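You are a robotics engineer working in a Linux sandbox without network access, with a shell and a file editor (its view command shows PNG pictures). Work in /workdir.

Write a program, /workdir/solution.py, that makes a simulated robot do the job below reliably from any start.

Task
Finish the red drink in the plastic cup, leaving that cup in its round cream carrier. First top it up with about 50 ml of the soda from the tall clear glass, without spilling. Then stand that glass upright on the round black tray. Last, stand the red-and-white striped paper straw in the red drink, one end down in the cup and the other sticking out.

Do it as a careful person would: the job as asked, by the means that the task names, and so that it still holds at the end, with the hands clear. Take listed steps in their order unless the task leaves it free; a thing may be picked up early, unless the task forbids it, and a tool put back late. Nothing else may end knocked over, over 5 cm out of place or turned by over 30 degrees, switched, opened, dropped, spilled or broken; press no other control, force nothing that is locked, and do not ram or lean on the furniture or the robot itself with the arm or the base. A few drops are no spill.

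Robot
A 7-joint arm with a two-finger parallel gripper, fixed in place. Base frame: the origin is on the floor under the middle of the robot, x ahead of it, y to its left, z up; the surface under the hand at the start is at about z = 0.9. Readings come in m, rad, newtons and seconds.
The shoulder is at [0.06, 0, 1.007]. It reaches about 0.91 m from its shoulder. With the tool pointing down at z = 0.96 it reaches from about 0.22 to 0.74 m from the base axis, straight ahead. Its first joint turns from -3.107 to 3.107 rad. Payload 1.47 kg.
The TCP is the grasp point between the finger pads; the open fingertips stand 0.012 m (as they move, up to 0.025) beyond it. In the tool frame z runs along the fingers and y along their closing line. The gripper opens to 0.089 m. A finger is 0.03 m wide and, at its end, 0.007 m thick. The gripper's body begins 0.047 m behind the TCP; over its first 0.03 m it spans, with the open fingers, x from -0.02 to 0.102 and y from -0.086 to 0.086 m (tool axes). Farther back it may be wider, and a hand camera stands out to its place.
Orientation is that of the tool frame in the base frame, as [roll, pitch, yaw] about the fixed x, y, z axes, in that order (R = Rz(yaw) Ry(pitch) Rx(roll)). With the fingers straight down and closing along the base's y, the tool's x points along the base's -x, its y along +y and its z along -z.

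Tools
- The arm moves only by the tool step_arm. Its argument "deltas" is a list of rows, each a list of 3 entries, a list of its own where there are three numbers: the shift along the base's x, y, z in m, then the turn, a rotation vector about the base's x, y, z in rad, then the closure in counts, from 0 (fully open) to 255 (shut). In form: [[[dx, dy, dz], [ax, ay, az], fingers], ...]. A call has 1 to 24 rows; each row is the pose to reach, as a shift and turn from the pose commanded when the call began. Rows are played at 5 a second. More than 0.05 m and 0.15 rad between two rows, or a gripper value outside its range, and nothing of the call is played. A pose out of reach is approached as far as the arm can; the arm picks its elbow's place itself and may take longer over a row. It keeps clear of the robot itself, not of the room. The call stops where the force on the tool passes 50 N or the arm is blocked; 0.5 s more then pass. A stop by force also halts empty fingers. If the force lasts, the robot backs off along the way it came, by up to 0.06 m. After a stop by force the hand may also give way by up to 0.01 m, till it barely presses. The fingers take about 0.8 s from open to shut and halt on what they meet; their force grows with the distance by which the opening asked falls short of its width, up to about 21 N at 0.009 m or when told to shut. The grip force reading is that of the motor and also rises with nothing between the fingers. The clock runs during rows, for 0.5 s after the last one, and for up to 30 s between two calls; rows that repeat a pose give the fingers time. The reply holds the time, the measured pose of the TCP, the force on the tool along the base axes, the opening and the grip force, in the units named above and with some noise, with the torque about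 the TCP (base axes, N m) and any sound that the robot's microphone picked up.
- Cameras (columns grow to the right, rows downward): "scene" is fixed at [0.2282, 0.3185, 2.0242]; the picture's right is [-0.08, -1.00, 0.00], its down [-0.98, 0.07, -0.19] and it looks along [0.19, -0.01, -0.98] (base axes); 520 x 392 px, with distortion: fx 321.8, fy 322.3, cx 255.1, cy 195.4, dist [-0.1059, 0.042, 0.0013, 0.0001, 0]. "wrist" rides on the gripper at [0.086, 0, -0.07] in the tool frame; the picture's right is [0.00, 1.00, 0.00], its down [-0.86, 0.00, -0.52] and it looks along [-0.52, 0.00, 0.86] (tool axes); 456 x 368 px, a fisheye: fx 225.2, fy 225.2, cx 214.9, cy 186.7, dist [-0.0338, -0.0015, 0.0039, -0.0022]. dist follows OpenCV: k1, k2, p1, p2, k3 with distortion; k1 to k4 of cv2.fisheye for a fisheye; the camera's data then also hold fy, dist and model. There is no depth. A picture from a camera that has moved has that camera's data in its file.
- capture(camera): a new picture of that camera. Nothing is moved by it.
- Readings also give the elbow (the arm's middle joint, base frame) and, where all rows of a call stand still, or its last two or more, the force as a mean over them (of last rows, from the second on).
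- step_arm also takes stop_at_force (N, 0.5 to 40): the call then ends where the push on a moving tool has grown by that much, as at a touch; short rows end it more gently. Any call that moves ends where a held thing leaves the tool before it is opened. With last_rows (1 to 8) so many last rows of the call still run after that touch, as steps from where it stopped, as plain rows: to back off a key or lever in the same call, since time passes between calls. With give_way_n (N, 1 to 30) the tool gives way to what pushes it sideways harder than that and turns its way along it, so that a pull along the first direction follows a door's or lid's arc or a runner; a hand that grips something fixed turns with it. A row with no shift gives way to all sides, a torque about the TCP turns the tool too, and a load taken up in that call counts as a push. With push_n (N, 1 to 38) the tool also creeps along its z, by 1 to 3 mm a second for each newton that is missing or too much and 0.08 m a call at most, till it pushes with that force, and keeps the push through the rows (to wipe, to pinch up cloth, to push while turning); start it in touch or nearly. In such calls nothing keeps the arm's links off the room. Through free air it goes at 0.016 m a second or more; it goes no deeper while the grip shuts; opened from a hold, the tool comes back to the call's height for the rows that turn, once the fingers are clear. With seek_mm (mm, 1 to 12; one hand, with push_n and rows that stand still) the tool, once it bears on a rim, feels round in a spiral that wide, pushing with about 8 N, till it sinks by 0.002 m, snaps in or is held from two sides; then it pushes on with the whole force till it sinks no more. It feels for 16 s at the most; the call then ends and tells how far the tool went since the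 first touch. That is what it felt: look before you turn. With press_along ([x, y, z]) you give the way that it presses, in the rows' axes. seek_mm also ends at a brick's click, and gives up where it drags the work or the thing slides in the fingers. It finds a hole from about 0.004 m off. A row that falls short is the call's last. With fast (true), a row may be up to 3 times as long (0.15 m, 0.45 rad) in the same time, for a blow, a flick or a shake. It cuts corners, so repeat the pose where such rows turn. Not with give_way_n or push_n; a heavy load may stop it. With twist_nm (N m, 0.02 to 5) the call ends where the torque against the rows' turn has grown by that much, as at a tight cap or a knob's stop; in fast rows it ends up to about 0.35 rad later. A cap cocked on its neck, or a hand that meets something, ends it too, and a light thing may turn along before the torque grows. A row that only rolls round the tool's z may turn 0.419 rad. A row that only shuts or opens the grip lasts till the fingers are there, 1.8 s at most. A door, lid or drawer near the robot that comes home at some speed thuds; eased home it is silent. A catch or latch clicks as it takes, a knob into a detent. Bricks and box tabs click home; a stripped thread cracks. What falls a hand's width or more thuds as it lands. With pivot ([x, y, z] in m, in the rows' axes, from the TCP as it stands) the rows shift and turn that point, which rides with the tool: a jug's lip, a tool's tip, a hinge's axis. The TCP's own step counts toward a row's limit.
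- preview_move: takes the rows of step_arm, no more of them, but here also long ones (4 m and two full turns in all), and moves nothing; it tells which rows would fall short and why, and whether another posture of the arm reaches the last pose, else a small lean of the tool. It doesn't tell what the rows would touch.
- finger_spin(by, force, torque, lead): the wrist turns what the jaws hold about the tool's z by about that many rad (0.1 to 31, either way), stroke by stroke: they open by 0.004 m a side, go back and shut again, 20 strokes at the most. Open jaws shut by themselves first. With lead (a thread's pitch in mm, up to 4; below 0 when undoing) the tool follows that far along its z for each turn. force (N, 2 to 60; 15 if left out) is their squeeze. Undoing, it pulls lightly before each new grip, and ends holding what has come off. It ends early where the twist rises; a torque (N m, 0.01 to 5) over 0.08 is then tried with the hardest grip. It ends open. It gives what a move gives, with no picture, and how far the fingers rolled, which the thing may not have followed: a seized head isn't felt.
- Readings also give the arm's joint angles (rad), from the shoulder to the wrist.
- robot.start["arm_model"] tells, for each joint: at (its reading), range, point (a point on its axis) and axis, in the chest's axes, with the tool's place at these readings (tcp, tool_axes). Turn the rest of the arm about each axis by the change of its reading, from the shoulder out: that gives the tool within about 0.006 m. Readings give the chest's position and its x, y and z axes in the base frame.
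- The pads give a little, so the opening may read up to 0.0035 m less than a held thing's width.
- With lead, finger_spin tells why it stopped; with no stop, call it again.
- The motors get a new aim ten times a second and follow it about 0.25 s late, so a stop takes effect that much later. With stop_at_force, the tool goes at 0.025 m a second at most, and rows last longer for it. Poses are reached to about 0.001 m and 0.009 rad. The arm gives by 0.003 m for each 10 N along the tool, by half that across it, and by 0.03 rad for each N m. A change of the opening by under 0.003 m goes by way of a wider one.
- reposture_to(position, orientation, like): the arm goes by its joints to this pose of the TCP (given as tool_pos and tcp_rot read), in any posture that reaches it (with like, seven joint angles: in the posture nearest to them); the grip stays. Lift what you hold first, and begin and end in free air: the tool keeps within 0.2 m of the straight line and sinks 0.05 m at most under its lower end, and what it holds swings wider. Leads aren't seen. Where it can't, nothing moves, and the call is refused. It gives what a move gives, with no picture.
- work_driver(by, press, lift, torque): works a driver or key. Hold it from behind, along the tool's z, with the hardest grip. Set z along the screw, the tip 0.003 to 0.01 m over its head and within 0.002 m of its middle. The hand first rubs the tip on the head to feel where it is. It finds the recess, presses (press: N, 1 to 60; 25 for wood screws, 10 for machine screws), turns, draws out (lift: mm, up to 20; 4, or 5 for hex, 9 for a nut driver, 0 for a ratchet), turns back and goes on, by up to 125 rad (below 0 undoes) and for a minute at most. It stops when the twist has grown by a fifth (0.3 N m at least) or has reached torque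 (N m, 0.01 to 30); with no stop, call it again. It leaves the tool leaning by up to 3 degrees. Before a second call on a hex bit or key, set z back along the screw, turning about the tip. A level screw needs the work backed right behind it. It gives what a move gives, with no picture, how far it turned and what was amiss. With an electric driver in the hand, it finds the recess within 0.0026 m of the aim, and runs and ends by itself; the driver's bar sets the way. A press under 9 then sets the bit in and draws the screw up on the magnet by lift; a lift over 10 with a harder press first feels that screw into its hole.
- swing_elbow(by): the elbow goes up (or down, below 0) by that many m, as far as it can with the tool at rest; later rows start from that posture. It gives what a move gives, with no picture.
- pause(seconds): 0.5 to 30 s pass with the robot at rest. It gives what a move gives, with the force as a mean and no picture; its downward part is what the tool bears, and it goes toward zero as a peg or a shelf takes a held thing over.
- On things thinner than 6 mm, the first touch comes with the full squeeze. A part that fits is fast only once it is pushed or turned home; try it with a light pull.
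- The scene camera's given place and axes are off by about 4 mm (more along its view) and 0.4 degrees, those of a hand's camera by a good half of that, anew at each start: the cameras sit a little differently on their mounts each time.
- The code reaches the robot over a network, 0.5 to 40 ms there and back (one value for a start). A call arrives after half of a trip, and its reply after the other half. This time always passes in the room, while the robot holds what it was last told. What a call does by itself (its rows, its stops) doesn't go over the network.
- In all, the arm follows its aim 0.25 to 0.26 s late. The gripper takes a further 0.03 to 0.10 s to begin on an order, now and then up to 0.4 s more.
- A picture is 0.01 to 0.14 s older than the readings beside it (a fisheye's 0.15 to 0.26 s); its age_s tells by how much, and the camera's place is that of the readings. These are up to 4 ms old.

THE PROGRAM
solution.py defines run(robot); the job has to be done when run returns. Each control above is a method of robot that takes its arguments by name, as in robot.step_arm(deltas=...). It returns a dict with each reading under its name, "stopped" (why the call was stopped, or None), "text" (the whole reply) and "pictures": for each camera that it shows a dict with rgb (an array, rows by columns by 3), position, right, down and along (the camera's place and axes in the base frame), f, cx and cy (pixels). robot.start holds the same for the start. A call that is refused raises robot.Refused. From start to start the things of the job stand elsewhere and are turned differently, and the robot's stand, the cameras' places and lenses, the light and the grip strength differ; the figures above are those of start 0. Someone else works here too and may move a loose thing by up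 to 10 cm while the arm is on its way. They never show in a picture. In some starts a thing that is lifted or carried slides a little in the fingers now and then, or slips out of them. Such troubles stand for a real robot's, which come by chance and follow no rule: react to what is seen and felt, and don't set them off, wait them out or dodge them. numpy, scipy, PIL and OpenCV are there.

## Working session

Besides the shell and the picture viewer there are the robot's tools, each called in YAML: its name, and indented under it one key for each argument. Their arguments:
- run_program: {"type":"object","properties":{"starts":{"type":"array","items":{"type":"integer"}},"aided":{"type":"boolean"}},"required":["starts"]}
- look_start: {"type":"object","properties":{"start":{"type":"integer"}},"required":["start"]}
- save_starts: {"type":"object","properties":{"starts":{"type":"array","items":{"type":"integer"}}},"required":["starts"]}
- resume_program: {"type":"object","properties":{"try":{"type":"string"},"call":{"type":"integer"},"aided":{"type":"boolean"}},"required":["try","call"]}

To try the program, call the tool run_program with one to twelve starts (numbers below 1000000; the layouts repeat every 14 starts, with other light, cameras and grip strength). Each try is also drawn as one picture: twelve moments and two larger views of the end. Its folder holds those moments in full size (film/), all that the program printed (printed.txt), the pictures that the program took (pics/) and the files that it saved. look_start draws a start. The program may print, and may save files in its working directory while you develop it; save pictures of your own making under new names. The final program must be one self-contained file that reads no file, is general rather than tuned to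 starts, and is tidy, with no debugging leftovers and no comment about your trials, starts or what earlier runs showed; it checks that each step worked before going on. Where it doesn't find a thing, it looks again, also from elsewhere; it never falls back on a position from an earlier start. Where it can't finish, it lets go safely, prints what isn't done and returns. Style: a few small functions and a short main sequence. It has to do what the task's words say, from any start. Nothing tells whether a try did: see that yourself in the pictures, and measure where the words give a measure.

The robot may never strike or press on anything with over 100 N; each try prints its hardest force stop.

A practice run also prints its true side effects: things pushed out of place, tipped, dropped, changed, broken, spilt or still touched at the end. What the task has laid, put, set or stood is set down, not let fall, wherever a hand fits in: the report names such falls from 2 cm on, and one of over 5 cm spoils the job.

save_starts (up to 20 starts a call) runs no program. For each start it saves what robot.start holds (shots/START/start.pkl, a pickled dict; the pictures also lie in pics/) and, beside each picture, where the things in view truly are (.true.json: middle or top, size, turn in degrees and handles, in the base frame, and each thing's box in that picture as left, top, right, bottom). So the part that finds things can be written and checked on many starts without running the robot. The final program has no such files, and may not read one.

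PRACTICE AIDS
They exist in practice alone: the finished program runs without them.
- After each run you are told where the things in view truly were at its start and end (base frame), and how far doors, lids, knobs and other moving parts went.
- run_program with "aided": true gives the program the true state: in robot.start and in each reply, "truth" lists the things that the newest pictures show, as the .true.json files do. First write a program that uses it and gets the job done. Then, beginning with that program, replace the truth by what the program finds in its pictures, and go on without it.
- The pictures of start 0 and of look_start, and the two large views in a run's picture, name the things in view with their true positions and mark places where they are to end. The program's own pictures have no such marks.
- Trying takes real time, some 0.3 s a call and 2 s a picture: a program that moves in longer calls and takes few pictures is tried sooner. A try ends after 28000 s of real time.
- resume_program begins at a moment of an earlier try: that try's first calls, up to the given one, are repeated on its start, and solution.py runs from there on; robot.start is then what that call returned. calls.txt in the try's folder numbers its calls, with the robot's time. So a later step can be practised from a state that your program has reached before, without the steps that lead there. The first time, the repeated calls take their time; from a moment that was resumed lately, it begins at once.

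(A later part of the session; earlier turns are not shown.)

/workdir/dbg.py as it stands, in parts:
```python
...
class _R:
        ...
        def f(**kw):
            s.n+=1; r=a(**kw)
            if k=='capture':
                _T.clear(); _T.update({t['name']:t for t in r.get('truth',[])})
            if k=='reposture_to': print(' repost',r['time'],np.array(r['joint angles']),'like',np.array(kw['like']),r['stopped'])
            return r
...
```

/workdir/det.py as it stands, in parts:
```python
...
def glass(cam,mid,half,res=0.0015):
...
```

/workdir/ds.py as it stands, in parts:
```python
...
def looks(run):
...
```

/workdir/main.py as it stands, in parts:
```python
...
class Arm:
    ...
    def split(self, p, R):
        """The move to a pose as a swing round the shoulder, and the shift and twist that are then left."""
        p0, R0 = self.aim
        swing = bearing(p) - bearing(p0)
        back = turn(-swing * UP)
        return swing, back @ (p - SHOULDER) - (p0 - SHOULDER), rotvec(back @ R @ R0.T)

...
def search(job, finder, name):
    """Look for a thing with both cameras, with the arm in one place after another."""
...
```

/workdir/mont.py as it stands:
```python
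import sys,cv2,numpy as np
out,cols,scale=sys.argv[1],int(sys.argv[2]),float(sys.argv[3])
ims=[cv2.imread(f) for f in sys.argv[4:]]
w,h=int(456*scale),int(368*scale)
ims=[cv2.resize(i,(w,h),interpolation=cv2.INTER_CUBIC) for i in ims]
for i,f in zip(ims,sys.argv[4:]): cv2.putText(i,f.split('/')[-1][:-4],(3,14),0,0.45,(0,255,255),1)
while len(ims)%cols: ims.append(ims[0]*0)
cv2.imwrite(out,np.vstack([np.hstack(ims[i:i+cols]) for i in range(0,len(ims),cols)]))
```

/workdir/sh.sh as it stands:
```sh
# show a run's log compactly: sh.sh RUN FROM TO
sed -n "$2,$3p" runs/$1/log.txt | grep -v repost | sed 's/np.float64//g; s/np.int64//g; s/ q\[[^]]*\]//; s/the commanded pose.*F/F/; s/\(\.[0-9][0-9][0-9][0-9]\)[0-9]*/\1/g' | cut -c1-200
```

run_program:
  starts: [2,7,8,9,10,11,13,0,3,4]
  aided: true

```text
start 2: the program ran to its end; ended at 757 s after 450 calls; force stops 0; side effects: none; picture: runs/015_start2/film.png
truly, at the start (base frame, m): tall glass middle [0.419, 0.393, 0.975], turned 8.0 degrees; red cup middle [0.674, 0.168, 0.911], turned -44.0 degrees; tray top [0.268, 0.659, 0.905], turned 32.0 degrees; paper straw middle [0.253, 0.344, 0.903], turned -46.0 degrees
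truly, at the end (base frame, m): tall glass middle [0.273, 0.662, 0.98], turned 32.0 degrees; red cup middle [0.673, 0.168, 0.911], turned -44.0 degrees; tray top [0.268, 0.659, 0.905], turned 32.0 degrees; paper straw middle [0.515, 0.33, 0.903], turned -66.0 degrees; lane one cup carrier middle [0.672, 0.169, 0.836], slid to 0.587 (shut 0.0, open 0.587)
truly, parts that move: lane one cup carrier slides from 0 (shut) to 587 (open) mm: 587 at the start, 587 to 587 on the way, 587 at the end; lane one key slides from 0 (shut) to 4 (open) mm: -0 at the start, -0 to -0 on the way, -0 at the end; lane three key slides from 0 (shut) to 4 (open) mm: -0 at the start, -0 to -0 on the way, -0 at the end; lane two key slides from 0 (shut) to 4 (open) mm: -0 at the start, -0 to -0 on the way, -0 at the end
solution.py:1011: UserWarning: Gimbal lock detected. Setting third angle to zero since it is not possible to uniquely determine all angles.
  _regrasp(job,c,d,i==0); stand_straw(job,_H['h']); c,d=_truth(job); n+=1
tray True
straw_to_cup: the straw does not stand in the cup
straw_to_cup: the straw cannot be made out from close by
straw_to_cup: the straw cannot be made out from close by
straw_to_cup: the straw cannot be made out from close by
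straw_to_cup: the straw cannot be made out from close by
straw_to_cup: the straw cannot be made out from close by
T642 result False truly True [0.647 0.168 0.948] [-0.512 -0.045  0.858]
forced turn 0.91 -> [0.515 0.33  0.903] [-0.407  0.913  0.025] n 4

start 7: the program ran to its end; ended at 399 s after 265 calls; force stops 0; side effects: none; picture: runs/015_start7/film.png
truly, at the start (base frame, m): tall glass middle [0.595, 0.217, 0.975], turned 1.0 degrees; red cup middle [0.744, 0.098, 0.911], turned -44.0 degrees; tray top [0.295, 0.575, 0.905], turned 49.0 degrees; paper straw middle [0.41, 0.243, 0.903], turned -29.0 degrees
truly, at the end (base frame, m): tall glass middle [0.289, 0.573, 0.98], turned 43.0 degrees; red cup middle [0.744, 0.098, 0.911], turned -44.0 degrees; tray top [0.295, 0.575, 0.905], turned 49.0 degrees; paper straw middle [0.564, 0.251, 0.903], turned 95.0 degrees; lane one cup carrier middle [0.743, 0.099, 0.836], slid to 0.587 (shut 0.0, open 0.587)
truly, parts that move: lane one cup carrier slides from 0 (shut) to 587 (open) mm: 587 at the start, 587 to 587 on the way, 587 at the end
tray True
straw_to_cup: the arm stopped: stopped in row 15: the held thing left the tool; the commanded pose is now the measured one
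straw_to_cup: the arm stopped: stopped in row 14: the held thing left the tool; the commanded pose is now the measured one
straw_to_cup: the straw is not in the fingers
straw_to_cup: the arm stopped: stopped in row 7: the held thing left the tool; the commanded pose is now the measured one
straw_to_cup: the arm stopped: stopped in row 1: the held thing left the tool; the commanded pose is now the measured one
straw_to_cup: the straw is not in the fingers
T399 result False truly False [0.564 0.251 0.903] [-0.087  0.996  0.025]

start 8: the program ran to its end; ended at 898 s after 503 calls; force stops 0; side effects: none; picture: runs/015_start8/film.png
truly, at the start (base frame, m): tall glass middle [0.484, 0.383, 0.975], turned 143.0 degrees; red cup middle [0.709, 0.133, 0.911], turned -44.0 degrees; tray top [0.21, 0.561, 0.905], turned -136.0 degrees; paper straw middle [0.358, 0.316, 0.903], turned 14.0 degrees
truly, at the end (base frame, m): tall glass middle [0.209, 0.551, 0.979], turned 177.0 degrees; red cup middle [0.709, 0.133, 0.911], turned -44.0 degrees; paper straw middle [0.64, 0.166, 0.949], turned 158.0 degrees; lane one cup carrier middle [0.708, 0.134, 0.836], slid to 0.587 (shut 0.0, open 0.587)
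truly, parts that move: lane one cup carrier slides from 0 (shut) to 587 (open) mm: 587 at the start, 587 to 587 on the way, 587 at the end
tray True
straw_to_cup: the straw is not in the fingers
straw_to_cup: the straw is not in the fingers
T278 result True truly True [0.682 0.133 0.948] [-0.505  0.018  0.863]
forced rim 0.98 -> [0.628 0.088 0.943] [-0.681 -0.592  0.431] n 4
straw_to_cup: the straw does not sit square in the fingers
T576 result True truly True [0.683 0.134 0.948] [-0.505 -0.026  0.863]
forced turn 0.19 -> [0.514 0.362 0.903] [-0.309  0.951  0.025] n 8
T778 result True truly True [0.683 0.133 0.948] [-0.505 -0.018  0.863]
forced rim 0.54 -> [0.64  0.166 0.949] [-0.807  0.326  0.492] n 12

start 9: the program ran to its end; ended at 721 s after 413 calls; force stops 0; side effects: none; picture: runs/015_start9/film.png
truly, at the start (base frame, m): tall glass middle [0.462, 0.392, 0.975], turned 141.0 degrees; red cup middle [0.709, 0.133, 0.911], turned -44.0 degrees; tray top [0.113, 0.47, 0.904], turned -135.0 degrees; paper straw middle [0.332, 0.262, 0.903], turned 67.0 degrees
truly, at the end (base frame, m): tall glass middle [0.113, 0.467, 0.979], turned -176.0 degrees; red cup middle [0.708, 0.133, 0.911], turned -44.0 degrees; tray top [0.113, 0.47, 0.904], turned -135.0 degrees; paper straw middle [0.48, 0.328, 0.903], turned -72.0 degrees; lane one cup carrier middle [0.708, 0.134, 0.836], slid to 0.587 (shut 0.0, open 0.587)
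truly, parts that move: lane one cup carrier slides from 0 (shut) to 587 (open) mm: 587 at the start, 587 to 587 on the way, 587 at the end
solution.py:1011: UserWarning: Gimbal lock detected. Setting third angle to zero since it is not possible to uniquely determine all angles.
  _regrasp(job,c,d,i==0); stand_straw(job,_H['h']); c,d=_truth(job); n+=1
tray True
straw_to_cup: the straw has been moved
T198 result True truly True [0.682 0.131 0.948] [-0.505 -0.018  0.863]
forced transit 0.97 -> [0.681 0.195 0.903] [-0.978  0.208  0.025] n 4
T402 result True truly True [0.681 0.131 0.948] [-0.505  0.009  0.863]
forced transit 0.34 -> [0.635 0.058 0.903] [-0.225 -0.974  0.025] n 8
T614 result True truly True [0.681 0.131 0.948] [-0.505 -0.018  0.863]
forced turn 0.19 -> [0.48  0.328 0.903] [-0.309  0.951  0.025] n 12

start 10: the program ran to its end; ended at 859 s after 481 calls; force stops 0; side effects: none; picture: runs/015_start10/film.png
truly, at the start (base frame, m): tall glass middle [0.411, -0.268, 0.975], turned 163.0 degrees; red cup middle [0.545, -0.458, 0.911], turned -89.0 degrees; tray top [0.675, 0.162, 0.905], turned 160.0 degrees; paper straw middle [0.292, -0.11, 0.903], turned 59.0 degrees
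truly, at the end (base frame, m): tall glass middle [0.68, 0.163, 0.98], turned -141.0 degrees; red cup middle [0.545, -0.458, 0.911], turned -88.0 degrees; tray top [0.675, 0.162, 0.905], turned 160.0 degrees; paper straw middle [0.566, -0.239, 0.903], turned 25.0 degrees; lane one cup carrier middle [0.545, -0.456, 0.836], slid to 0.587 (shut 0.0, open 0.587)
truly, parts that move: lane one cup carrier slides from 0 (shut) to 587 (open) mm: 587 at the start, 587 to 587 on the way, 587 at the end
tray True
T179 result True truly True [ 0.531 -0.435  0.948] [-0.29   0.414  0.863]
exp trouble exp: missed
T288 result True truly True [ 0.541 -0.432  0.948] [-0.15   0.491  0.858]
forced transit 0.89 -> [ 0.644 -0.241  0.903] [0.694 0.719 0.025] n 8
T486 result True truly True [ 0.53  -0.437  0.948] [-0.287  0.426  0.858]
exp trouble the arm stopped: stopped in row 7: the held thing left the tool; the commanded pose is now the measured one
straw_to_cup: the straw is not in the fingers
T732 result True truly True [ 0.531 -0.436  0.948] [-0.302  0.416  0.858]
exp trouble the arm stopped: it fell short

start 11: the program ran to its end; ended at 1024 s after 614 calls; force stops 0; side effects: none; picture: runs/015_start11/film.png
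truly, at the start (base frame, m): tall glass middle [0.666, 0.385, 0.975], turned 16.0 degrees; red cup middle [0.708, 0.134, 0.911], turned 157.0 degrees; tray top [0.136, 0.447, 0.904], turned 130.0 degrees; paper straw middle [0.327, 0.198, 0.903], turned 95.0 degrees
truly, at the end (base frame, m): tall glass middle [0.147, 0.446, 0.979], turned 72.0 degrees; red cup middle [0.705, 0.134, 0.911], turned 157.0 degrees; paper straw middle [0.619, 0.102, 0.944], turned 29.0 degrees; lane one cup carrier middle [0.708, 0.134, 0.836], slid to 0.587 (shut 0.0, open 0.587)
truly, parts that move: lane one cup carrier slides from 0 (shut) to 587 (open) mm: 587 at the start, 587 to 587 on the way, 587 at the end
tray True
straw_to_cup: the arm stopped: stopped in row 10: the held thing left the tool; the commanded pose is now the measured one
T255 result True truly True [0.681 0.132 0.948] [-0.505  0.009  0.863]
exp trouble the arm stopped: stopped in row 9: the held thing left the tool; the commanded pose is now the measured one
T453 result True truly True [0.681 0.133 0.947] [-0.522 -0.027  0.853]
forced turn 0.38 -> [0.503 0.312 0.903] [-0.191  0.981  0.025] n 8
straw_to_cup: the straw is not in the fingers
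straw_to_cup: the straw has been moved
straw_to_cup: the arm stopped: stopped in row 3: the held thing left the tool; the commanded pose is now the measured one
straw_to_cup: the arm stopped: stopped in row 7: the held thing left the tool; the commanded pose is now the measured one
straw_to_cup: the arm stopped: stopped in row 2: the held thing left the tool; the commanded pose is now the measured one
T898 result True truly True [0.679 0.133 0.947] [-0.513 -0.027  0.858]
forced rim 0.90 -> [0.619 0.102 0.944] [-0.785 -0.435  0.442] n 12

start 13: the program ran to its end; ended at 767 s after 457 calls; force stops 0; side effects: none; picture: runs/015_start13/film.png
truly, at the start (base frame, m): tall glass middle [0.538, 0.387, 0.975], turned -94.0 degrees; red cup middle [0.709, 0.133, 0.911], turned -44.0 degrees; tray top [0.146, 0.465, 0.904], turned 36.0 degrees; paper straw middle [0.389, 0.255, 0.903], turned 56.0 degrees; round tray middle [0.146, 0.465, 0.912], turned 36.0 degrees
truly, at the end (base frame, m): tall glass middle [0.147, 0.464, 0.979], turned -53.0 degrees; red cup middle [0.708, 0.133, 0.911], turned -44.0 degrees; paper straw middle [0.645, 0.165, 0.951], turned 151.0 degrees; lane one cup carrier middle [0.708, 0.134, 0.836], slid to 0.587 (shut 0.0, open 0.587)
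truly, parts that move: lane one cup carrier slides from 0 (shut) to 587 (open) mm: 587 at the start, 587 to 587 on the way, 587 at the end
solution.py:1011: UserWarning: Gimbal lock detected. Setting third angle to zero since it is not possible to uniquely determine all angles.
  _regrasp(job,c,d,i==0); stand_straw(job,_H['h']); c,d=_truth(job); n+=1
tray True
T169 result True truly True [0.682 0.131 0.948] [-0.514 -0.018  0.858]
forced rim 0.51 -> [0.628 0.173 0.945] [-0.802  0.391  0.452] n 4
straw_to_cup: the straw does not sit square in the fingers
T450 result True truly True [0.682 0.131 0.948] [-0.514 -0.018  0.858]
forced rim 0.49 -> [0.645 0.165 0.951] [-0.751  0.416  0.513] n 8
straw_to_cup: the straw has been moved
straw_to_cup: the straw has been moved
straw_to_cup: the straw has been moved
straw_to_cup: the straw has been moved
straw_to_cup: the straw has been moved
straw_to_cup: the straw has been moved
T767 result False truly False [0.645 0.165 0.951] [-0.751  0.416  0.513]

start 0: the program ran to its end; ended at 805 s after 475 calls; force stops 0; side effects: none; picture: runs/015_start0/film.png
truly, at the start (base frame, m): tall glass middle [0.546, 0.437, 0.975], turned -32.0 degrees; red cup middle [0.709, 0.204, 0.911], turned -44.0 degrees; tray top [0.235, 0.618, 0.905], turned 147.0 degrees; paper straw middle [0.443, 0.25, 0.903], turned 166.0 degrees
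truly, at the end (base frame, m): tall glass middle [0.227, 0.62, 0.979], turned -4.0 degrees; red cup middle [0.709, 0.204, 0.911], turned -44.0 degrees; tray top [0.234, 0.618, 0.904], turned 147.0 degrees; paper straw middle [0.685, 0.216, 0.948], turned -23.0 degrees; lane one cup carrier middle [0.708, 0.205, 0.836], slid to 0.587 (shut 0.0, open 0.587)
truly, parts that move: lane one cup carrier slides from 0 (shut) to 587 (open) mm: 587 at the start, 587 to 587 on the way, 587 at the end
solution.py:1011: UserWarning: Gimbal lock detected. Setting third angle to zero since it is not possible to uniquely determine all angles.
  _regrasp(job,c,d,i==0); stand_straw(job,_H['h']); c,d=_truth(job); n+=1
tray True
straw_to_cup: the arm stopped: it fell short
straw_to_cup: the arm stopped: it fell short
straw_to_cup: the arm stopped: it fell short
straw_to_cup: the arm stopped: it fell short
straw_to_cup: the arm stopped: it fell short
straw_to_cup: the arm stopped: it fell short
T241 result False truly True [0.682 0.2   0.948] [-0.504 -0.035  0.863]
forced turn 0.72 -> [0.51  0.347 0.903] [-0.374  0.927  0.025] n 4
straw_to_cup: the arm stopped: it fell short
straw_to_cup: the arm stopped: it fell short
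straw_to_cup: the arm stopped: it fell short
straw_to_cup: the arm stopped: it fell short
straw_to_cup: the arm stopped: it fell short
straw_to_cup: the arm stopped: it fell short
T514 result False truly True [0.682 0.199 0.948] [-0.505 -0.026  0.863]
forced turn 0.68 -> [0.507 0.351 0.903] [-0.391  0.92   0.025] n 8
straw_to_cup: the arm stopped: it fell short
straw_to_cup: the arm stopped: it fell short
straw_to_cup: the arm stopped: it fell short
straw_to_cup: the arm stopped: it fell short
straw_to_cup: the arm stopped: it fell short
straw_to_cup: the arm stopped: it fell short
T788 result False truly True [0.682 0.2   0.947] [-0.511 -0.054  0.858]
exp trouble exp: missed

start 3: the program ran to its end; ended at 703 s after 431 calls; force stops 0; side effects: none; picture: runs/015_start3/film.png
truly, at the start (base frame, m): tall glass middle [0.711, 0.459, 0.975], turned -79.0 degrees; red cup middle [0.709, 0.133, 0.911], turned -44.0 degrees; tray top [0.255, 0.582, 0.905], turned 37.0 degrees; paper straw middle [0.502, 0.248, 0.903], turned 128.0 degrees
truly, at the end (base frame, m): tall glass middle [0.252, 0.58, 0.979], turned -42.0 degrees; red cup middle [0.709, 0.133, 0.911], turned -43.0 degrees; paper straw middle [0.658, 0.189, 0.949], turned -49.0 degrees; lane one cup carrier middle [0.708, 0.134, 0.836], slid to 0.587 (shut 0.0, open 0.587)
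truly, parts that move: lane one cup carrier slides from 0 (shut) to 587 (open) mm: 587 at the start, 587 to 587 on the way, 587 at the end
solution.py:1011: UserWarning: Gimbal lock detected. Setting third angle to zero since it is not possible to uniquely determine all angles.
  _regrasp(job,c,d,i==0); stand_straw(job,_H['h']); c,d=_truth(job); n+=1
tray True
T181 result True truly True [0.682 0.131 0.948] [-0.514 -0.009  0.858]
forced transit 0.26 -> [0.607 0.271 0.903] [-0.559  0.829  0.025] n 4
T382 result True truly True [0.682 0.13  0.948] [-0.505  0.009  0.863]
forced rim 0.34 -> [0.658 0.189 0.949] [-0.569  0.655  0.497] n 8
straw_to_cup: the straw has been moved
straw_to_cup: the straw has been moved
straw_to_cup: the straw has been moved
straw_to_cup: the straw has been moved
straw_to_cup: the straw has been moved
straw_to_cup: the straw has been moved
T703 result False truly False [0.658 0.189 0.949] [-0.569  0.655  0.497]

start 4: the program ran to its end; ended at 979 s after 582 calls; force stops 0; side effects: none; picture: runs/015_start4/film.png
truly, at the start (base frame, m): tall glass middle [0.45, -0.096, 0.975], turned 94.0 degrees; red cup middle [0.545, -0.408, 0.911], turned -89.0 degrees; tray top [0.502, 0.219, 0.904], turned -83.0 degrees; paper straw middle [0.325, -0.093, 0.903], turned -128.0 degrees; round tray middle [0.502, 0.219, 0.912], turned -83.0 degrees
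truly, at the end (base frame, m): tall glass middle [0.507, 0.23, 0.979], turned 136.0 degrees; red cup middle [0.545, -0.407, 0.911], turned -88.0 degrees; tray top [0.502, 0.219, 0.904], turned -83.0 degrees; paper straw middle [0.552, -0.349, 0.998], turned -142.0 degrees
truly, parts that move: lane one cup carrier slides from 0 (shut) to 587 (open) mm: 587 at the start, 587 to 587 on the way, 587 at the end; lane one key slides from 0 (shut) to 4 (open) mm: -0 at the start, -0 to -0 on the way, -0 at the end
tray True
straw_to_cup: the straw has been moved
T207 result True truly True [ 0.531 -0.385  0.948] [-0.318  0.393  0.863]
forced transit 0.65 -> [ 0.662 -0.297  0.903] [0.998 0.052 0.025] n 4
T419 result True truly True [ 0.532 -0.384  0.948] [-0.325  0.387  0.863]
forced transit 0.36 -> [ 0.552 -0.349  0.998] [0.137 0.107 0.985] n 8
straw_to_cup: the straw cannot be made out from close by
straw_to_cup: the arm stopped: it fell short
straw_to_cup: the straw cannot be made out from close by
straw_to_cup: the arm stopped: it fell short
straw_to_cup: the straw cannot be made out from close by
straw_to_cup: the arm stopped: it fell short
T979 result False truly False [ 0.552 -0.349  0.998] [0.137 0.107 0.985]
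```

```bash
cd /workdir; for s in 7 11 8 10; do echo == $s; grep -B1 -A2 -n "left the tool\|not in the fingers" runs/015_start$s/log.txt | grep "play\|look" | sed 's/ q\[[^]]*\]//; s/the commanded pose.*F/F/; s/glass\[[^]]*\]t[0-9]*//; s/stopped in//;s/: the held thing left the tool//' | cut -c1-170; done
```

```text
== 7
63: !play 127.0 bring_straw/carry_straw  row 15; F [0.3 0.6 0. ] p [0.5098, 0.2575, 1.0191] w 0.0002
66- look#96 136.3 straw_to_cup/look_closely wrist p[0.7189, 0.0566, 1.1708] w0.0889  straw[0.451, 0.229, 0.903]t67
87: !play 188.1 straw_to_cup/bring_straw  row 14; F [ 0.4 -2.  -0.1] p [0.5632, 0.2581, 1.082] w 0.0001
89- look#134 199.1 straw_to_cup/look_closely wrist p[0.7193, 0.0586, 1.1707] w0.0886  straw[0.564, 0.247, 0.903]t67
107- look#165 246.6 straw_to_cup/look_closely wrist p[0.7191, 0.0565, 1.1698] w0.0886  straw[0.563, 0.247, 0.903]t67
121- !play 282.8 take_straw/touch_down  row 20: the force on the tool changed by as much as was asked; F [-0.2 -0.1  0.2] p [0.556, 0.3047, 0.9248] w 0.03
122: !play 287.2 straw_to_cup/take_straw  row 7; F [ 0.1 -1.1  0.4] p [0.5568, 0.3052, 0.9667] w 0.0002
125- look#197 298.4 straw_to_cup/look_closely wrist p[0.72, 0.0544, 1.17] w0.0884  straw[0.564, 0.247, 0.903]t67
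143: !play 341.8 bring_straw/carry_straw  row 1; F [ 0.5 -0.4  0.1] p [0.5564, 0.304, 1.0184] w 0.0
146- look#233 350.8 straw_to_cup/look_closely wrist p[0.7195, 0.0565, 1.1704] w0.0884  straw[0.564, 0.248, 0.903]t67
165- look#265 398.9 _run/_truth wrist p[0.5421, 0.2966, 1.1698] w0.0887  straw[0.564, 0.251, 0.903]t67
== 11
75: !play 148.2 straw_to_cup/bring_straw  row 10; F [-0.3 -0.3  0.2] p [0.5665, 0.2012, 1.141] w 0.0002
78- look#110 155.8 straw_to_cup/look_closely wrist p[0.6785, 0.0899, 1.1696] w0.0889  straw[0.432, 0.291, 0.903]t23
124- !play 341.8 _regrasp/grip None F [0.1 0.6 2.1] p [0.6504, 0.1119, 0.9972] w 0.006
125: !play 354.2 _run  row 9; F [-0.3  1.  -0.3] p [0.5174, 0.2395, 1.1143] w 0.0002
128- look#218 362.0 straw_to_cup/look_closely wrist p[0.6789, 0.0906, 1.1702] w0.0889  straw[0.482, 0.34, 0.903]t23
198- look#366 619.0 straw_to_cup/look_closely wrist p[0.6765, 0.0897, 1.1695] w0.0889  straw[0.498, 0.315, 0.903]t23
234: !play 697.4 bring_straw/carry_straw  row 3; F [ 1.7 -1.3 -0.1] p [0.4382, 0.3942, 1.0181] w 0.0001
237- look#430 706.4 straw_to_cup/look_closely wrist p[0.6765, 0.0903, 1.1696] w0.0888  straw[0.444, 0.347, 0.903]t23
252- !play 743.2 take_straw/touch_down  row 18: the force on the tool changed by as much as was asked; F [-1.1  1.   0.2] p [0.4276, 0.4018, 0.925] w 0.0304
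253: !play 747.6 straw_to_cup/take_straw  row 7; F [0.3 0.  0.8] p [0.4274, 0.4013, 0.9661] w 0.0
256- look#463 757.3 straw_to_cup/look_closely wrist p[0.6765, 0.0892, 1.1695] w0.0887  straw[0.438, 0.346, 0.903]t23
275: !play 800.0 bring_straw/carry_straw  row 2; F [ 0.7 -1.  -0.3] p [0.4213, 0.3968, 1.0196] w 0.0001
278- look#500 809.0 straw_to_cup/look_closely wrist p[0.677, 0.0891, 1.1706] w0.0883  straw[0.433, 0.357, 0.903]t67
== 8
56- !play 113.5 take_straw/touch_down  row 20: the force on the tool changed by as much as was asked; F [-0.7 -0.1  0.4] p [0.4146, 0.3287, 0.925] w 0.0304
57: !play 115.6 take_straw/grip  row 2; F [-1.4 -0.6  0.9] p [0.4161, 0.33, 0.9297] w 0.0
58- look#85 118.5 take_straw/check_pinch wrist p[0.4155, 0.3307, 0.9692] w0.0  straw[0.36, 0.313, 0.903]t67
63- look#92 129.8 straw_to_cup/look_closely wrist p[0.6862, 0.0894, 1.1702] w0.0888  straw[0.36, 0.313, 0.903]t67
83- look#126 183.9 straw_to_cup/look_closely wrist p[0.6856, 0.0903, 1.1694] w0.0883  straw[0.35, 0.234, 0.903]t67
== 10
160: !play 588.5 _run/carry_straw  row 7; F [ 0.  -0.4  0.3] p [0.5987, -0.2601, 1.0177] w 0.0
163- look#339 598.9 straw_to_cup/look_closely wrist p[0.4959, -0.4649, 1.1693] w0.0883  straw[0.579, -0.239, 0.903]t113
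181- look#370 646.2 straw_to_cup/look_closely wrist p[0.496, -0.464, 1.1696] w0.0887  straw[0.581, -0.238, 0.903]t113
```

```bash
cd /workdir && grep -h -A1 "straw_stands wrist" runs/015_start*/log.txt | sed 's/np.float64//g; s/np.int64//g; s/ q\[[^]]*\]//; s/glass\[[^]]*\]t[0-9]*//; s/\(\.[0-9][0-9][0-9]\)[0-9]*/\1/g' | grep -v '^--' | paste - - | awk '{$1="";$3="";$4="";print}' | cut -c1-150; grep "fell short" runs/015_start0/log.txt | head -4 | cut -c1-200;  grep -A2 "check_pinch wrist" runs/015_start11/log.txt | sed 's/np.float64//g; s/np.int64//g; s/ q\[[^]]*\]//; s/glass\[[^]]*\]t[0-9]*//; s/\(\.[0-9][0-9][0-9]\)[0-9]*/\1/g' | grep -v '^--\|stripes' | paste - - | cut -c1-190
```

```text
 365.0   p[0.714, 0.116, 1.098] w0.088 straw[0.51, 0.347, 0.903]t23 stripes -> ((834), (0.034), (0.0))
 693.8   p[0.715, 0.118, 1.093] w0.088 straw[0.507, 0.351, 0.903]t23 stripes -> ((1271), (0.034), (0.013))
 176.4   p[0.477, -0.507, 1.091] w0.088 straw[0.531, -0.435, 0.948]t100 stripes -> ((1611), (0.080), (0.071))
 284.8   p[0.477, -0.509, 1.090] w0.088 straw[0.541, -0.432, 0.948]t121 stripes -> ((2059), (0.083), (0.066))
 403.7   p[0.477, -0.509, 1.089] w0.088 straw[0.644, -0.241, 0.903]t113 stripes -> ((3571), (0.024), (0.008))
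 482.8   p[0.477, -0.509, 1.089] w0.088 straw[0.53, -0.437, 0.948]t120 stripes -> ((1611), (0.083), (0.071))
 606.0   p[0.477, -0.509, 1.089] w0.088 straw[0.579, -0.239, 0.903]t113 stripes -> ((223), (0.023), (0.009))
 653.0   p[0.477, -0.509, 1.089] w0.088 straw[0.581, -0.238, 0.903]t113 stripes -> ((703), (0.021), (0.008))
 729.2   p[0.478, -0.508, 1.089] w0.088 straw[0.531, -0.436, 0.948]t120 stripes -> ((2087), (0.082), (0.069))
 162.5   p[0.704, 0.048, 1.090] w0.088 straw[0.432, 0.291, 0.903]t23 stripes -> ((803), (0.032), (0.016))
 251.6   p[0.705, 0.051, 1.092] w0.088 straw[0.681, 0.132, 0.948]t80 stripes -> ((1211), (0.107), (0.07))
 368.5   p[0.704, 0.048, 1.090] w0.088 straw[0.482, 0.34, 0.903]t23 stripes -> ((2783), (0.035), (0.0))
 450.1   p[0.703, 0.05, 1.090] w0.088 straw[0.681, 0.133, 0.947]t85 stripes -> ((1691), (0.104), (0.07))
 574.3   p[0.701, 0.048, 1.089] w0.088 straw[0.503, 0.312, 0.903]t23 stripes -> ((847), (0.027), (0.0))
 625.5   p[0.702, 0.049, 1.090] w0.088 straw[0.498, 0.315, 0.903]t23 stripes -> ((1891), (0.031), (0.007))
 660.3   p[0.702, 0.049, 1.089] w0.088 straw[0.449, 0.348, 0.903]t23 stripes -> ((1787), (0.029), (0.0))
 712.7   p[0.702, 0.049, 1.089] w0.088 straw[0.444, 0.347, 0.903]t23 stripes -> ((1830), (0.041), (0.0))
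 763.8   p[0.702, 0.048, 1.090] w0.088 straw[0.438, 0.346, 0.903]t23 stripes -> ((395), (0.030), (0.0))
 815.2   p[0.702, 0.048, 1.089] w0.088 straw[0.433, 0.357, 0.903]t67 stripes -> ((847), (0.030), (0.0))
 895.0   p[0.702, 0.049, 1.091] w0.088 straw[0.679, 0.133, 0.947]t64 stripes -> ((1691), (0.104), (0.07))
 165.6   p[0.708, 0.046, 1.090] w0.088 straw[0.682, 0.131, 0.948]t82 stripes -> ((2170), (0.108), (0.069))
 300.4   p[0.71, 0.046, 1.089] w0.088 straw[0.628, 0.173, 0.945]t35 stripes -> ((2210), (0.031), (0.011))
 370.1   p[0.707, 0.046, 1.090] w0.088 straw[0.522, 0.245, 0.903]t23 stripes -> ((467), (0.029), (0.008))
 447.0   p[0.708, 0.046, 1.089] w0.088 straw[0.682, 0.131, 0.948]t83 stripes -> ((1211), (0.108), (0.071))
 582.8   p[0.708, 0.045, 1.090] w0.089 straw[0.645, 0.165, 0.951]t37 stripes -> ((294), (0.031), (0.012))
 616.3   p[0.709, 0.045, 1.090] w0.088 straw[0.645, 0.165, 0.951]t37 stripes -> ((778), (0.032), (0.012))
 648.2   p[0.708, 0.045, 1.091] w0.088 straw[0.645, 0.165, 0.951]t37 stripes -> ((290), (0.033), (0.011))
 680.3   p[0.709, 0.046, 1.09] w0.088 straw[0.645, 0.165, 0.951]t37 stripes -> ((1254), (0.030), (0.011))
 712.5   p[0.709, 0.045, 1.089] w0.088 straw[0.645, 0.165, 0.951]t37 stripes -> ((1734), (0.032), (0.012))
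 744.7   p[0.709, 0.045, 1.090] w0.088 straw[0.645, 0.165, 0.951]t37 stripes -> ((2262), (0.031), (0.0))
 169.6   p[0.684, 0.085, 1.091] w0.088 straw[0.647, 0.168, 0.948]t93 stripes -> ((2646), (0.045), (0.0))
 184.3   p[0.685, 0.084, 1.090] w0.088 straw[0.647, 0.168, 0.948]t93 stripes -> ((2170), (0.043), (0.0))
 274.9   p[0.684, 0.085, 1.089] w0.088 straw[0.647, 0.168, 0.948]t93 stripes -> ((2170), (0.050), (0.0))
 366.5   p[0.685, 0.085, 1.089] w0.088 straw[0.647, 0.168, 0.948]t93 stripes -> ((2167), (0.049), (0.0))
 450.1   p[0.684, 0.085, 1.090] w0.088 straw[0.647, 0.168, 0.948]t93 stripes -> ((2646), (0.048), (0.0))
 547.8   p[0.684, 0.084, 1.091] w0.088 straw[0.647, 0.168, 0.948]t93 stripes -> ((2646), (0.046), (0.0))
 178.2   p[0.708, 0.046, 1.090] w0.088 straw[0.682, 0.131, 0.948]t82 stripes -> ((1691), (0.088), (0.071))
 297.8   p[0.707, 0.048, 1.090] w0.088 straw[0.607, 0.271, 0.903]t23 stripes -> ((1831), (0.027), (0.0))
 379.2   p[0.708, 0.047, 1.090] w0.088 straw[0.682, 0.13, 0.948]t104 stripes -> ((1214), (0.092), (0.069))
 512.0   p[0.709, 0.046, 1.089] w0.088 straw[0.658, 0.189, 0.949]t34 stripes -> ((2783), (0.028), (0.0))
 551.4   p[0.709, 0.046, 1.091] w0.088 straw[0.658, 0.189, 0.949]t34 stripes -> ((4215), (0.031), (0.001))
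 584.6   p[0.709, 0.046, 1.089] w0.088 straw[0.658, 0.189, 0.949]t34 stripes -> ((1254), (0.032), (0.012))
 617.8   p[0.708, 0.046, 1.089] w0.088 straw[0.658, 0.189, 0.949]t34 stripes -> ((1734), (0.029), (0.013))
 649.2   p[0.708, 0.046, 1.089] w0.088 straw[0.658, 0.189, 0.949]t34 stripes -> ((851), (0.031), (0.0))
 680.7   p[0.708, 0.045, 1.089] w0.088 straw[0.658, 0.189, 0.949]t34 stripes -> ((1734), (0.029), (0.013))
 203.9   p[0.482, -0.459, 1.089] w0.088 straw[0.531, -0.385, 0.948]t61 stripes -> ((2574), (0.100), (0.07))
 321.8   p[0.482, -0.459, 1.09] w0.089 straw[0.662, -0.297, 0.903]t113 stripes -> ((743), (0.029), (0.026))
 415.8   p[0.483, -0.459, 1.089] w0.088 straw[0.532, -0.384, 0.948]t119 stripes -> ((1618), (0.101), (0.07))
 534.4   p[0.481, -0.458, 1.090] w0.088 straw[0.552, -0.349, 0.998]t90 stripes -> ((3187), (0.026), (0.0))
 635.4   p[0.482, -0.459, 1.089] w0.088 straw[0.552, -0.349, 0.998]t90 stripes -> ((2154), (0.027), (0.02))
 704.0   p[0.483, -0.457, 1.089] w0.088 straw[0.552, -0.349, 0.998]t90 stripes -> ((1194), (0.029), (0.019))
 781.1   p[0.483, -0.457, 1.090] w0.088 straw[0.552, -0.349, 0.998]t90 stripes -> ((3663), (0.031), (0.025))
 865.1   p[0.482, -0.458, 1.089] w0.088 straw[0.552, -0.349, 0.998]t90 stripes -> ((1283), (0.027), (0.023))
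 945.5   p[0.483, -0.46, 1.09] w0.088 straw[0.552, -0.349, 0.998]t90 stripes -> ((2711), (0.028), (0.0))
 142.9   p[0.731, 0.015, 1.090] w0.088 straw[0.451, 0.229, 0.903]t67 stripes -> ((2767), (0.024), (0.017))
 206.0   p[0.729, 0.016, 1.091] w0.088 straw[0.564, 0.247, 0.903]t67 stripes -> ((1235), (0.026), (0.008))
 253.4   p[0.733, 0.014, 1.090] w0.088 straw[0.563, 0.247, 0.903]t67 stripes -> ((1711), (0.023), (0.008))
 305.2   p[0.731, 0.013, 1.089] w0.088 straw[0.564, 0.247, 0.903]t67 stripes -> ((3155), (0.024), (0.008))
 357.7   p[0.730, 0.015, 1.090] w0.088 straw[0.564, 0.248, 0.903]t67 stripes -> ((1235), (0.024), (0.008))
 136.8   p[0.712, 0.049, 1.091] w0.088 straw[0.36, 0.313, 0.903]t67 stripes -> ((286), (0.027), (0.011))
 190.8   p[0.712, 0.049, 1.089] w0.088 straw[0.35, 0.234, 0.903]t67 stripes -> ((883), (0.028), (0.016))
 274.7   p[0.712, 0.049, 1.091] w0.088 straw[0.682, 0.133, 0.948]t62 stripes -> ((1683), (0.084), (0.07))
 419.4   p[0.715, 0.047, 1.090] w0.088 straw[0.628, 0.088, 0.943]t78 stripes -> ((1359), (0.030), (0.012))
 496.5   p[0.713, 0.048, 1.089] w0.088 straw[0.543, 0.275, 0.903]t67 stripes -> ((1359), (0.031), (0.015))
 572.8   p[0.712, 0.049, 1.090] w0.088 straw[0.683, 0.134, 0.948]t63 stripes -> ((3118), (0.081), (0.071))
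 694.9   p[0.712, 0.049, 1.091] w0.088 straw[0.514, 0.362, 0.903]t67 stripes -> ((1831), (0.029), (0.017))
 775.1   p[0.713, 0.048, 1.089] w0.088 straw[0.683, 0.133, 0.948]t63 stripes -> ((2642), (0.083), (0.071))
 194.7   p[0.708, 0.047, 1.089] w0.088 straw[0.682, 0.131, 0.948]t76 stripes -> ((2170), (0.084), (0.071))
 313.6   p[0.708, 0.046, 1.089] w0.088 straw[0.681, 0.195, 0.903]t67 stripes -> ((795), (0.026), (0.017))
 399.1   p[0.707, 0.046, 1.089] w0.089 straw[0.681, 0.131, 0.948]t63 stripes -> ((1687), (0.085), (0.069))
 516.7   p[0.707, 0.046, 1.089] w0.089 straw[0.635, 0.058, 0.903]t113 stripes -> ((3175), (0.031), (0.012))
 610.6   p[0.708, 0.046, 1.090] w0.088 straw[0.681, 0.131, 0.948]t117 stripes -> ((2170), (0.081), (0.071))
 !play 168.2 straw_stands/fly it fell short F [ 0.   0.3 -0.5] p [0.7096, 0.1163, 1.1017] w 0.0886
straw_to_cup: the arm stopped: it fell short
 !play 182.5 straw_stands/fly it fell short F [-0.1 -0.2 -0.5] p [0.7134, 0.1192, 1.0999] w 0.0886
straw_to_cup: the arm stopped: it fell short
 look#94 131.6 take_straw/check_pinch wrist p[0.318, 0.252, 0.965] w0.005  straw[0.323, 0.198, 0.943]t26	    fit_straw -> ((-0.003), (0.0), (0.039)) 
 look#99 138.8 bring_straw/check_pinch wrist p[0.497, 0.296, 1.018] w0.005  straw[0.514, 0.244, 0.997]t25	    fit_straw -> ((-0.003), (0.0), (0.039)) 
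 look#102 145.5 bring_straw/check_pinch wrist p[0.522, 0.218, 1.141] w0.005  straw[0.516, 0.24, 1.086]t90	    fit_straw -> ((-0.003), (0.0), (0.039)) 
 look#138 200.7 take_straw/check_pinch wrist p[0.482, 0.264, 0.965] w0.005  straw[0.433, 0.293, 0.942]t22	    fit_straw -> ((-0.002), (0.0), (0.040)) 
 look#143 211.3 bring_straw/check_pinch wrist p[0.497, 0.295, 1.019] w0.005  straw[0.515, 0.241, 0.996]t22	    fit_straw -> ((-0.003), (0.0), (0.039)) 
 look#146 218.1 bring_straw/check_pinch wrist p[0.522, 0.218, 1.141] w0.005  straw[0.515, 0.24, 1.085]t90	    fit_straw -> ((-0.004), (0.0), (0.039)) 
 look#150 225.8 bring_straw/check_pinch wrist p[0.702, 0.111, 1.142] w0.005  straw[0.702, 0.135, 1.086]t90	    fit_straw -> ((-0.004), (0.026), (0.040)) 
 look#246 403.9 take_straw/check_pinch wrist p[0.459, 0.392, 0.965] w0.005  straw[0.477, 0.339, 0.943]t23	    fit_straw -> ((-0.004), (0.0), (0.040)) 
 look#251 409.6 bring_straw/check_pinch wrist p[0.498, 0.295, 1.017] w0.005  straw[0.516, 0.242, 0.995]t22	    fit_straw -> ((-0.004), (0.0), (0.040)) 
 look#254 416.3 bring_straw/check_pinch wrist p[0.522, 0.22, 1.141] w0.005  straw[0.516, 0.241, 1.084]t90	    fit_straw -> ((-0.004), (0.0), (0.039)) 
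 look#258 424.0 bring_straw/check_pinch wrist p[0.703, 0.111, 1.140] w0.005  straw[0.703, 0.135, 1.084]t90	    fit_straw -> ((-0.003), (0.0), (0.040)) 
 look#359 608.9 take_straw/check_pinch wrist p[0.487, 0.365, 0.965] w0.0  straw[0.498, 0.315, 0.903]t23	    fit_straw -> ((-0.002), (0.026), (-0.1)) 
 look#421 694.7 take_straw/check_pinch wrist p[0.432, 0.402, 0.965] w0.005  straw[0.445, 0.347, 0.943]t23	    fit_straw -> ((-0.004), (0.0), (0.040)) 
 look#491 797.5 take_straw/check_pinch wrist p[0.419, 0.398, 0.966] w0.005  straw[0.432, 0.344, 0.943]t23	    fit_straw -> ((-0.003), (0.0), (0.040)) 
 look#528 848.9 take_straw/check_pinch wrist p[0.419, 0.411, 0.965] w0.005  straw[0.43, 0.356, 0.943]t68	    fit_straw -> ((-0.003), (0.0), (0.039)) 
 look#533 855.1 bring_straw/check_pinch wrist p[0.497, 0.294, 1.018] w0.005  straw[0.514, 0.241, 0.995]t67	    fit_straw -> ((-0.003), (0.0), (0.040)) 
 look#536 861.8 bring_straw/check_pinch wrist p[0.521, 0.217, 1.141] w0.005  straw[0.514, 0.239, 1.085]t90	    fit_straw -> ((-0.003), (0.0), (0.038)) 
 look#540 869.3 bring_straw/check_pinch wrist p[0.700, 0.111, 1.142] w0.005  straw[0.699, 0.135, 1.086]t90	    fit_straw -> ((-0.002), (0.0), (0.039)) 
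```

```bash
cd /workdir && cat > t9.py <<'E'
import re,glob,numpy as np
for run in sorted(glob.glob('runs/01[45]_*'),key=lambda r:(int(r.split('start')[1]),r)):
    out=[];last=None
    for l in open(run+'/log.txt'):
        if not l.startswith(' look#') or 'glass[' not in l: continue
        w=float(re.search(r' w([\d.]+)',l)[1]); p=np.array(eval(re.search(r' p(\[.*?\])',l)[1])); m=re.search(r'glass(\[.*?\])t(\d+)',l); g=np.array(eval(m[1]))
        if not 0.055<w<0.068: last=None; continue
        d=np.linalg.norm(p-g)*1000*np.sign(p[2]-g[2])
        if last is None: out.append('|'); path=0
        else:
            path+=np.linalg.norm(p-last[1])
            if abs(d-last[0])>2.5: out.append('%.0fmm@%.2f(%s)'%(d-last[0],path,l.split()[2][:5]))
        last=d,p
    print(run[5:],*out)
E
python3 t9.py
```

```text
014_start0 | 7mm@0.23(carry) 5mm@0.28(updat) 6mm@0.87(carry)
015_start0 |
014_start1 |
014_start2
015_start2 |
014_start3 |
015_start3 |
014_start4 |
015_start4 |
014_start7 | 36mm@0.04(take_) 7mm@0.07(carry) | 37mm@0.11(carry) | 9mm@0.74(carry)
015_start7 |
014_start8 | 5mm@0.27(updat) 4mm@0.92(carry)
015_start8 | 5mm@0.37(carry)
014_start9 | 19mm@0.03(take_) 8mm@0.98(carry)
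015_start9 | 5mm@0.23(carry)
014_start10 | 32mm@0.03(take_) | 14mm@0.79(carry)
015_start10 |
014_start11 | 6mm@0.28(tilt_) 9mm@0.87(carry)
015_start11 |
014_start12 |
014_start13 |
015_start13 |
```

```bash
cd /workdir && cat > t10.py <<'E'
import re,glob,numpy as np,sys
for run in sorted(glob.glob(sys.argv[1]),key=lambda r:(int(r.split('start')[1]),r)):
    out=[]; L=open(run+'/log.txt').read().split('\n')
    for i,l in enumerate(L):
        if 'check_pinch wrist' in l:
            m=re.findall(r'float64\((.*?)\)',L[i+2]); w=float(re.search(r' w([\d.]+)',l)[1])
            out.append(('\n   ' if 'take_straw' in l else '')+('%.0f/%.0f'%(np.degrees(float(m[1])),1000*float(m[2])) if m else 'None')+('' if w>0.003 else 'X'))
        if 'stand_straw/touch' in l: out.append('td%.0f'%(1000*(eval(re.search(r' p (\[.*?\])',l)[1])[2]-1)))
        if l.startswith(' !play') and 'left the tool' in l: out.append('DROP')
    print(run[5:],*out)
E
python3 t10.py 'runs/015_*'; grep -n "exp: missed" -B8 runs/015_start10/log.txt | cut -c1-220 | head -24
```

```text
015_start0 
   0/42 0/41 0/40 0/40 td16 td20 td20 td20 td19 
   0/40 0/41 0/39 2/40 td18 td22 td19 td20 td29 
   0/39 0/40 -2/38 0/39 td17
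015_start2 
   0/40 0/40 0/41 0/41 td20 td19 td20 td19 td19
015_start3 
   0/40 0/39 0/38 0/39 td19 td20 td19 td20 td20 
   0/39 2/40 2/39 2/39 td19 td20 td20 td19 td18
015_start4 
   0/41 0/41 0/41 0/40 td21 td19 td19 td19 td20 
   0/39 0/38 0/37 0/37 td27 td19 td21 td19 td18
015_start7 
   0/40 DROP 
   0/39 0/38 DROP 
   14/-100X DROP 
   0/40 DROP 
   7/-100X
015_start8 DROP 
   6/-100X 
   NoneX 
   0/39 0/40 0/42 2/40 td18 td26 td18 td18 td21 
   -22/40 
   0/38 0/39 2/39 0/38 td18 td22 td19 td20 td20 
   0/40 0/40 0/40 0/40 td18 td20 td18 td20 td19
015_start9 
   0/40 0/40 2/46 0/44 td15 td20 td20 td19 td20 
   0/40 2/40 2/39 2/39 td17 td21 td19 td19 td19 
   2/41 2/40 2/39 0/37 td20 td19 td22 td20 td28
015_start10 
   0/41 0/41 0/40 0/40 td18 td19 td20 td20 td19 td17 td17 td16 td14 
   0/41 0/41 -2/39 0/40 td23 td19 td20 td28 td19 DROP 
   10/-100X 
   0/40 0/40 0/39 0/38 td24 td18 td23 td20 td19
015_start11 
   0/40 0/40 0/40 DROP 
   0/40 0/40 0/39 2/40 td18 td20 td18 td18 td18 DROP 
   0/40 0/41 0/40 0/40 td17 td27 td18 td18 td20 
   2/-100X 
   0/40 DROP DROP 
   0/41 DROP 
   0/40 0/40 0/39 0/40 td17 td20 td20 td25 td28
015_start13 
   0/41 0/41 0/40 0/40 td15 td20 td20 td19 td19 
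   -26/34 
   0/40 0/40 0/40 0/39 td16 td19 td19 td20 td19
84- look#139 225.5 _run/_truth wrist p[0.4515, -0.4645, 1.0066] q[-1.4  0.8  0.2  1.3  1.3  1.8 -2.6] w0.0402 glass[0.68, 0.163, 0.98]t0 straw[0.531, -0.435, 0.948]t99
85-    short True [-0.014  0.023  0.948] [-0.295  0.421  0.858]
86- !play 236.0 stand_straw/touch_down stopped in row 21: the force on the tool changed by as much as was asked; the commanded pose now lies on the row's line, as far along as the tool got F [-0.2  0.3  0.4] p [0.5289, -
87- look#148 244.6 _run/_truth wrist p[0.4502, -0.4653, 1.0063] q[-1.4  0.8  0.2  1.3  1.3  1.8 -2.6] w0.0401 glass[0.68, 0.163, 0.98]t0 straw[0.531, -0.435, 0.948]t99
88-    short True [-0.014  0.023  0.948] [-0.295  0.421  0.858]
89- !play 255.3 stand_straw/touch_down stopped in row 21: the force on the tool changed by as much as was asked; the commanded pose now lies on the row's line, as far along as the tool got F [0.6 0.4 1. ] p [0.5298, -0.4
90- look#157 263.9 _run/_truth wrist p[0.4502, -0.4647, 1.0065] q[-1.4  0.8  0.2  1.3  1.2  1.8 -2.6] w0.0401 glass[0.68, 0.163, 0.98]t0 straw[0.53, -0.436, 0.948]t99
91-    short True [-0.015  0.022  0.948] [-0.287  0.426  0.858]
92:exp trouble exp: missed
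```

```bash
cd /workdir && cat > pk.py <<'E'
"""pk.py RUN pattern [n] -> picture files of looks whose log line matches"""
import sys,ds,re
print(*[l['f'] for l in ds.looks('runs/'+sys.argv[1]) if re.search(sys.argv[2],l['line'])][:int(sys.argv[3]) if len(sys.argv)>3 else 99])
E
python3 mont.py /tmp/m.png 3 1 $(python3 pk.py 015_start2 straw_stands 1) $(python3 pk.py 015_start8 'straw_stands.*0.682' 1) $(python3 pk.py 015_start13 'take_straw/look_c.*0.645' 2) $(python3 pk.py 015_start13 'cup/take_straw.*0.645' 1) $(python3 pk.py 015_start3 'cup/take_straw.*0.658' 1); grep -A12 "take_straw/look_c.*0.645" runs/015_start13/log.txt | head -14 | cut -c1-200;  grep -A9 "take_straw/look_c.*0.658" runs/015_start3/log.txt | head -24 | cut -c1-200
```

```text
 look#331 588.4 take_straw/look_closely wrist p[0.5774, 0.1463, 1.17] q[-0.1 -0.   0.1  1.6  0.6  1.3 -1.3] w0.089 glass[0.147, 0.464, 0.979]t0 straw[0.645, 0.165, 0.951]t37
    find_straw -> [0.59  0.195 2.631] 
    plan_pinch -> (np.float64(2.631038639750476), np.float64(0.0)) 
 repost 592.6 [ 0.414  0.283  0.031  1.091 -0.007  1.768 -2.189] like [ 0.437  0.281  0.     1.093 -0.     1.767 -2.194] None
 look#337 597.8 straw_to_cup/take_straw wrist p[0.5384, 0.2234, 0.9655] q[ 0.4  0.2  0.1  1.8 -0.   1.1 -2.2] w0.0296 glass[0.147, 0.464, 0.979]t0 straw[0.645, 0.165, 0.951]t37
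    stripes -> (np.int64(612), np.float64(0.06282494099171701), np.float64(-0.028999999999999942)) 
    fit_straw -> (np.float64(1.0408340855860843e-17), np.float64(-0.5235987755982988), np.float64(-0.028999999999999942)) 
straw_to_cup: the straw has been moved
 repost 606.7 [-0.03   0.325 -0.028  1.216  0.569  1.349 -1.183] like [-0.051  0.322  0.     1.221  0.559  1.343 -1.18 ] None
 look#344 609.2 straw_to_cup/look_closely wrist p[0.683, 0.0871, 1.1699] q[-0.   0.3 -0.   1.2  0.6  1.3 -1.2] w0.0884 glass[0.147, 0.464, 0.979]t0 straw[0.645, 0.165, 0.951]t37
    find_cup -> [0.707 0.131 0.   ] 
 look#349 616.3 straw_to_cup/straw_stands wrist p[0.7093, 0.0452, 1.0902] q[-0.3  0.9  0.1  0.7  0.9  1.8 -1.7] w0.0884 glass[0.147, 0.464, 0.979]t0 straw[0.645, 0.165, 0.951]t37
    stripes -> (np.int64(778), np.float64(0.03280028852905675), np.float64(0.012)) 
--
 look#299 517.6 take_straw/look_closely wrist p[0.6075, 0.1811, 1.1699] q[ 0.   0.1  0.1  1.5  0.6  1.3 -1.2] w0.0886 glass[0.252, 0.58, 0.979]t0 straw[0.658, 0.189, 0.949]t34
    find_straw -> [0.653 0.194 2.388] 
 look#302 521.2 take_straw/look_closely wrist p[0.6348, 0.1481, 1.1697] q[ 0.1  0.2 -0.   1.4  0.6  1.3 -1.2] w0.0886 glass[0.252, 0.58, 0.979]t0 straw[0.658, 0.189, 0.949]t34
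    find_straw -> [0.614 0.233 2.357] 
 look#305 525.0 take_straw/look_closely wrist p[0.5991, 0.1859, 1.1694] q[ 0.1  0.1  0.   1.5  0.6  1.3 -1.2] w0.0886 glass[0.252, 0.58, 0.979]t0 straw[0.658, 0.189, 0.949]t34
    find_straw -> [0.621 0.225 2.366] 
    plan_pinch -> (np.float64(2.3661676033827717), np.float64(0.0)) 
 repost 529.2 [ 0.464  0.48   0.014  0.798 -0.005  1.864 -1.894] like [ 0.473  0.487  0.     0.784 -0.     1.871 -1.893] None
 look#311 534.4 straw_to_cup/take_straw wrist p[0.5803, 0.2662, 0.9658] q[ 0.4  0.4  0.   1.5 -0.   1.2 -1.9] w0.0294 glass[0.252, 0.58, 0.979]t0 straw[0.658, 0.189, 0.949]t34
    stripes -> (np.int64(713), np.float64(0.06809072854774947), np.float64(-0.02449999999999994)) 
    fit_straw -> (np.float64(0.0010000000000000113), np.float64(-0.4188790204786391), np.float64(-0.02449999999999994)) 
straw_to_cup: the straw has been moved
 repost 542.6 [-0.054  0.323  0.005  1.222  0.555  1.34  -1.182] like [-0.051  0.322  0.     1.221  0.559  1.343 -1.18 ] None
 look#318 544.4 straw_to_cup/look_closely wrist p[0.6833, 0.087, 1.1707] q[-0.1  0.3  0.   1.2  0.6  1.3 -1.2] w0.0887 glass[0.252, 0.58, 0.979]t0 straw[0.658, 0.189, 0.949]t34
--
 look#328 557.6 take_straw/look_closely wrist p[0.6052, 0.1773, 1.1703] q[ 0.   0.1  0.1  1.5  0.6  1.3 -1.2] w0.0887 glass[0.252, 0.58, 0.979]t0 straw[0.658, 0.189, 0.949]t34
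    find_straw -> [0.619 0.229 2.337] 
    plan_pinch -> (np.float64(2.3366569869519043), np.float64(0.0)) 
 repost 561.8 [ 0.466  0.494  0.03   0.771 -0.012  1.874 -1.85 ] like [ 0.482  0.495  0.     0.771 -0.     1.876 -1.855] None
 look#334 567.6 straw_to_cup/take_straw wrist p[0.5778, 0.2711, 0.9647] q[ 0.4  0.4  0.1  1.5 -0.   1.2 -1.8] w0.0298 glass[0.252, 0.58, 0.979]t0 straw[0.658, 0.189, 0.949]t34
    stripes -> (np.int64(663), np.float64(0.06689622198791896), np.float64(-0.023499999999999938)) 
    fit_straw -> (np.float64(0.0010000000000000113), np.float64(-0.47123889803846897), np.float64(-0.023499999999999938)) 
straw_to_cup: the straw has been moved
 repost 575.6 [-0.005  0.323 -0.061  1.216  0.578  1.354 -1.183] like [-0.051  0.321  0.     1.223  0.559  1.343 -1.181] None
```

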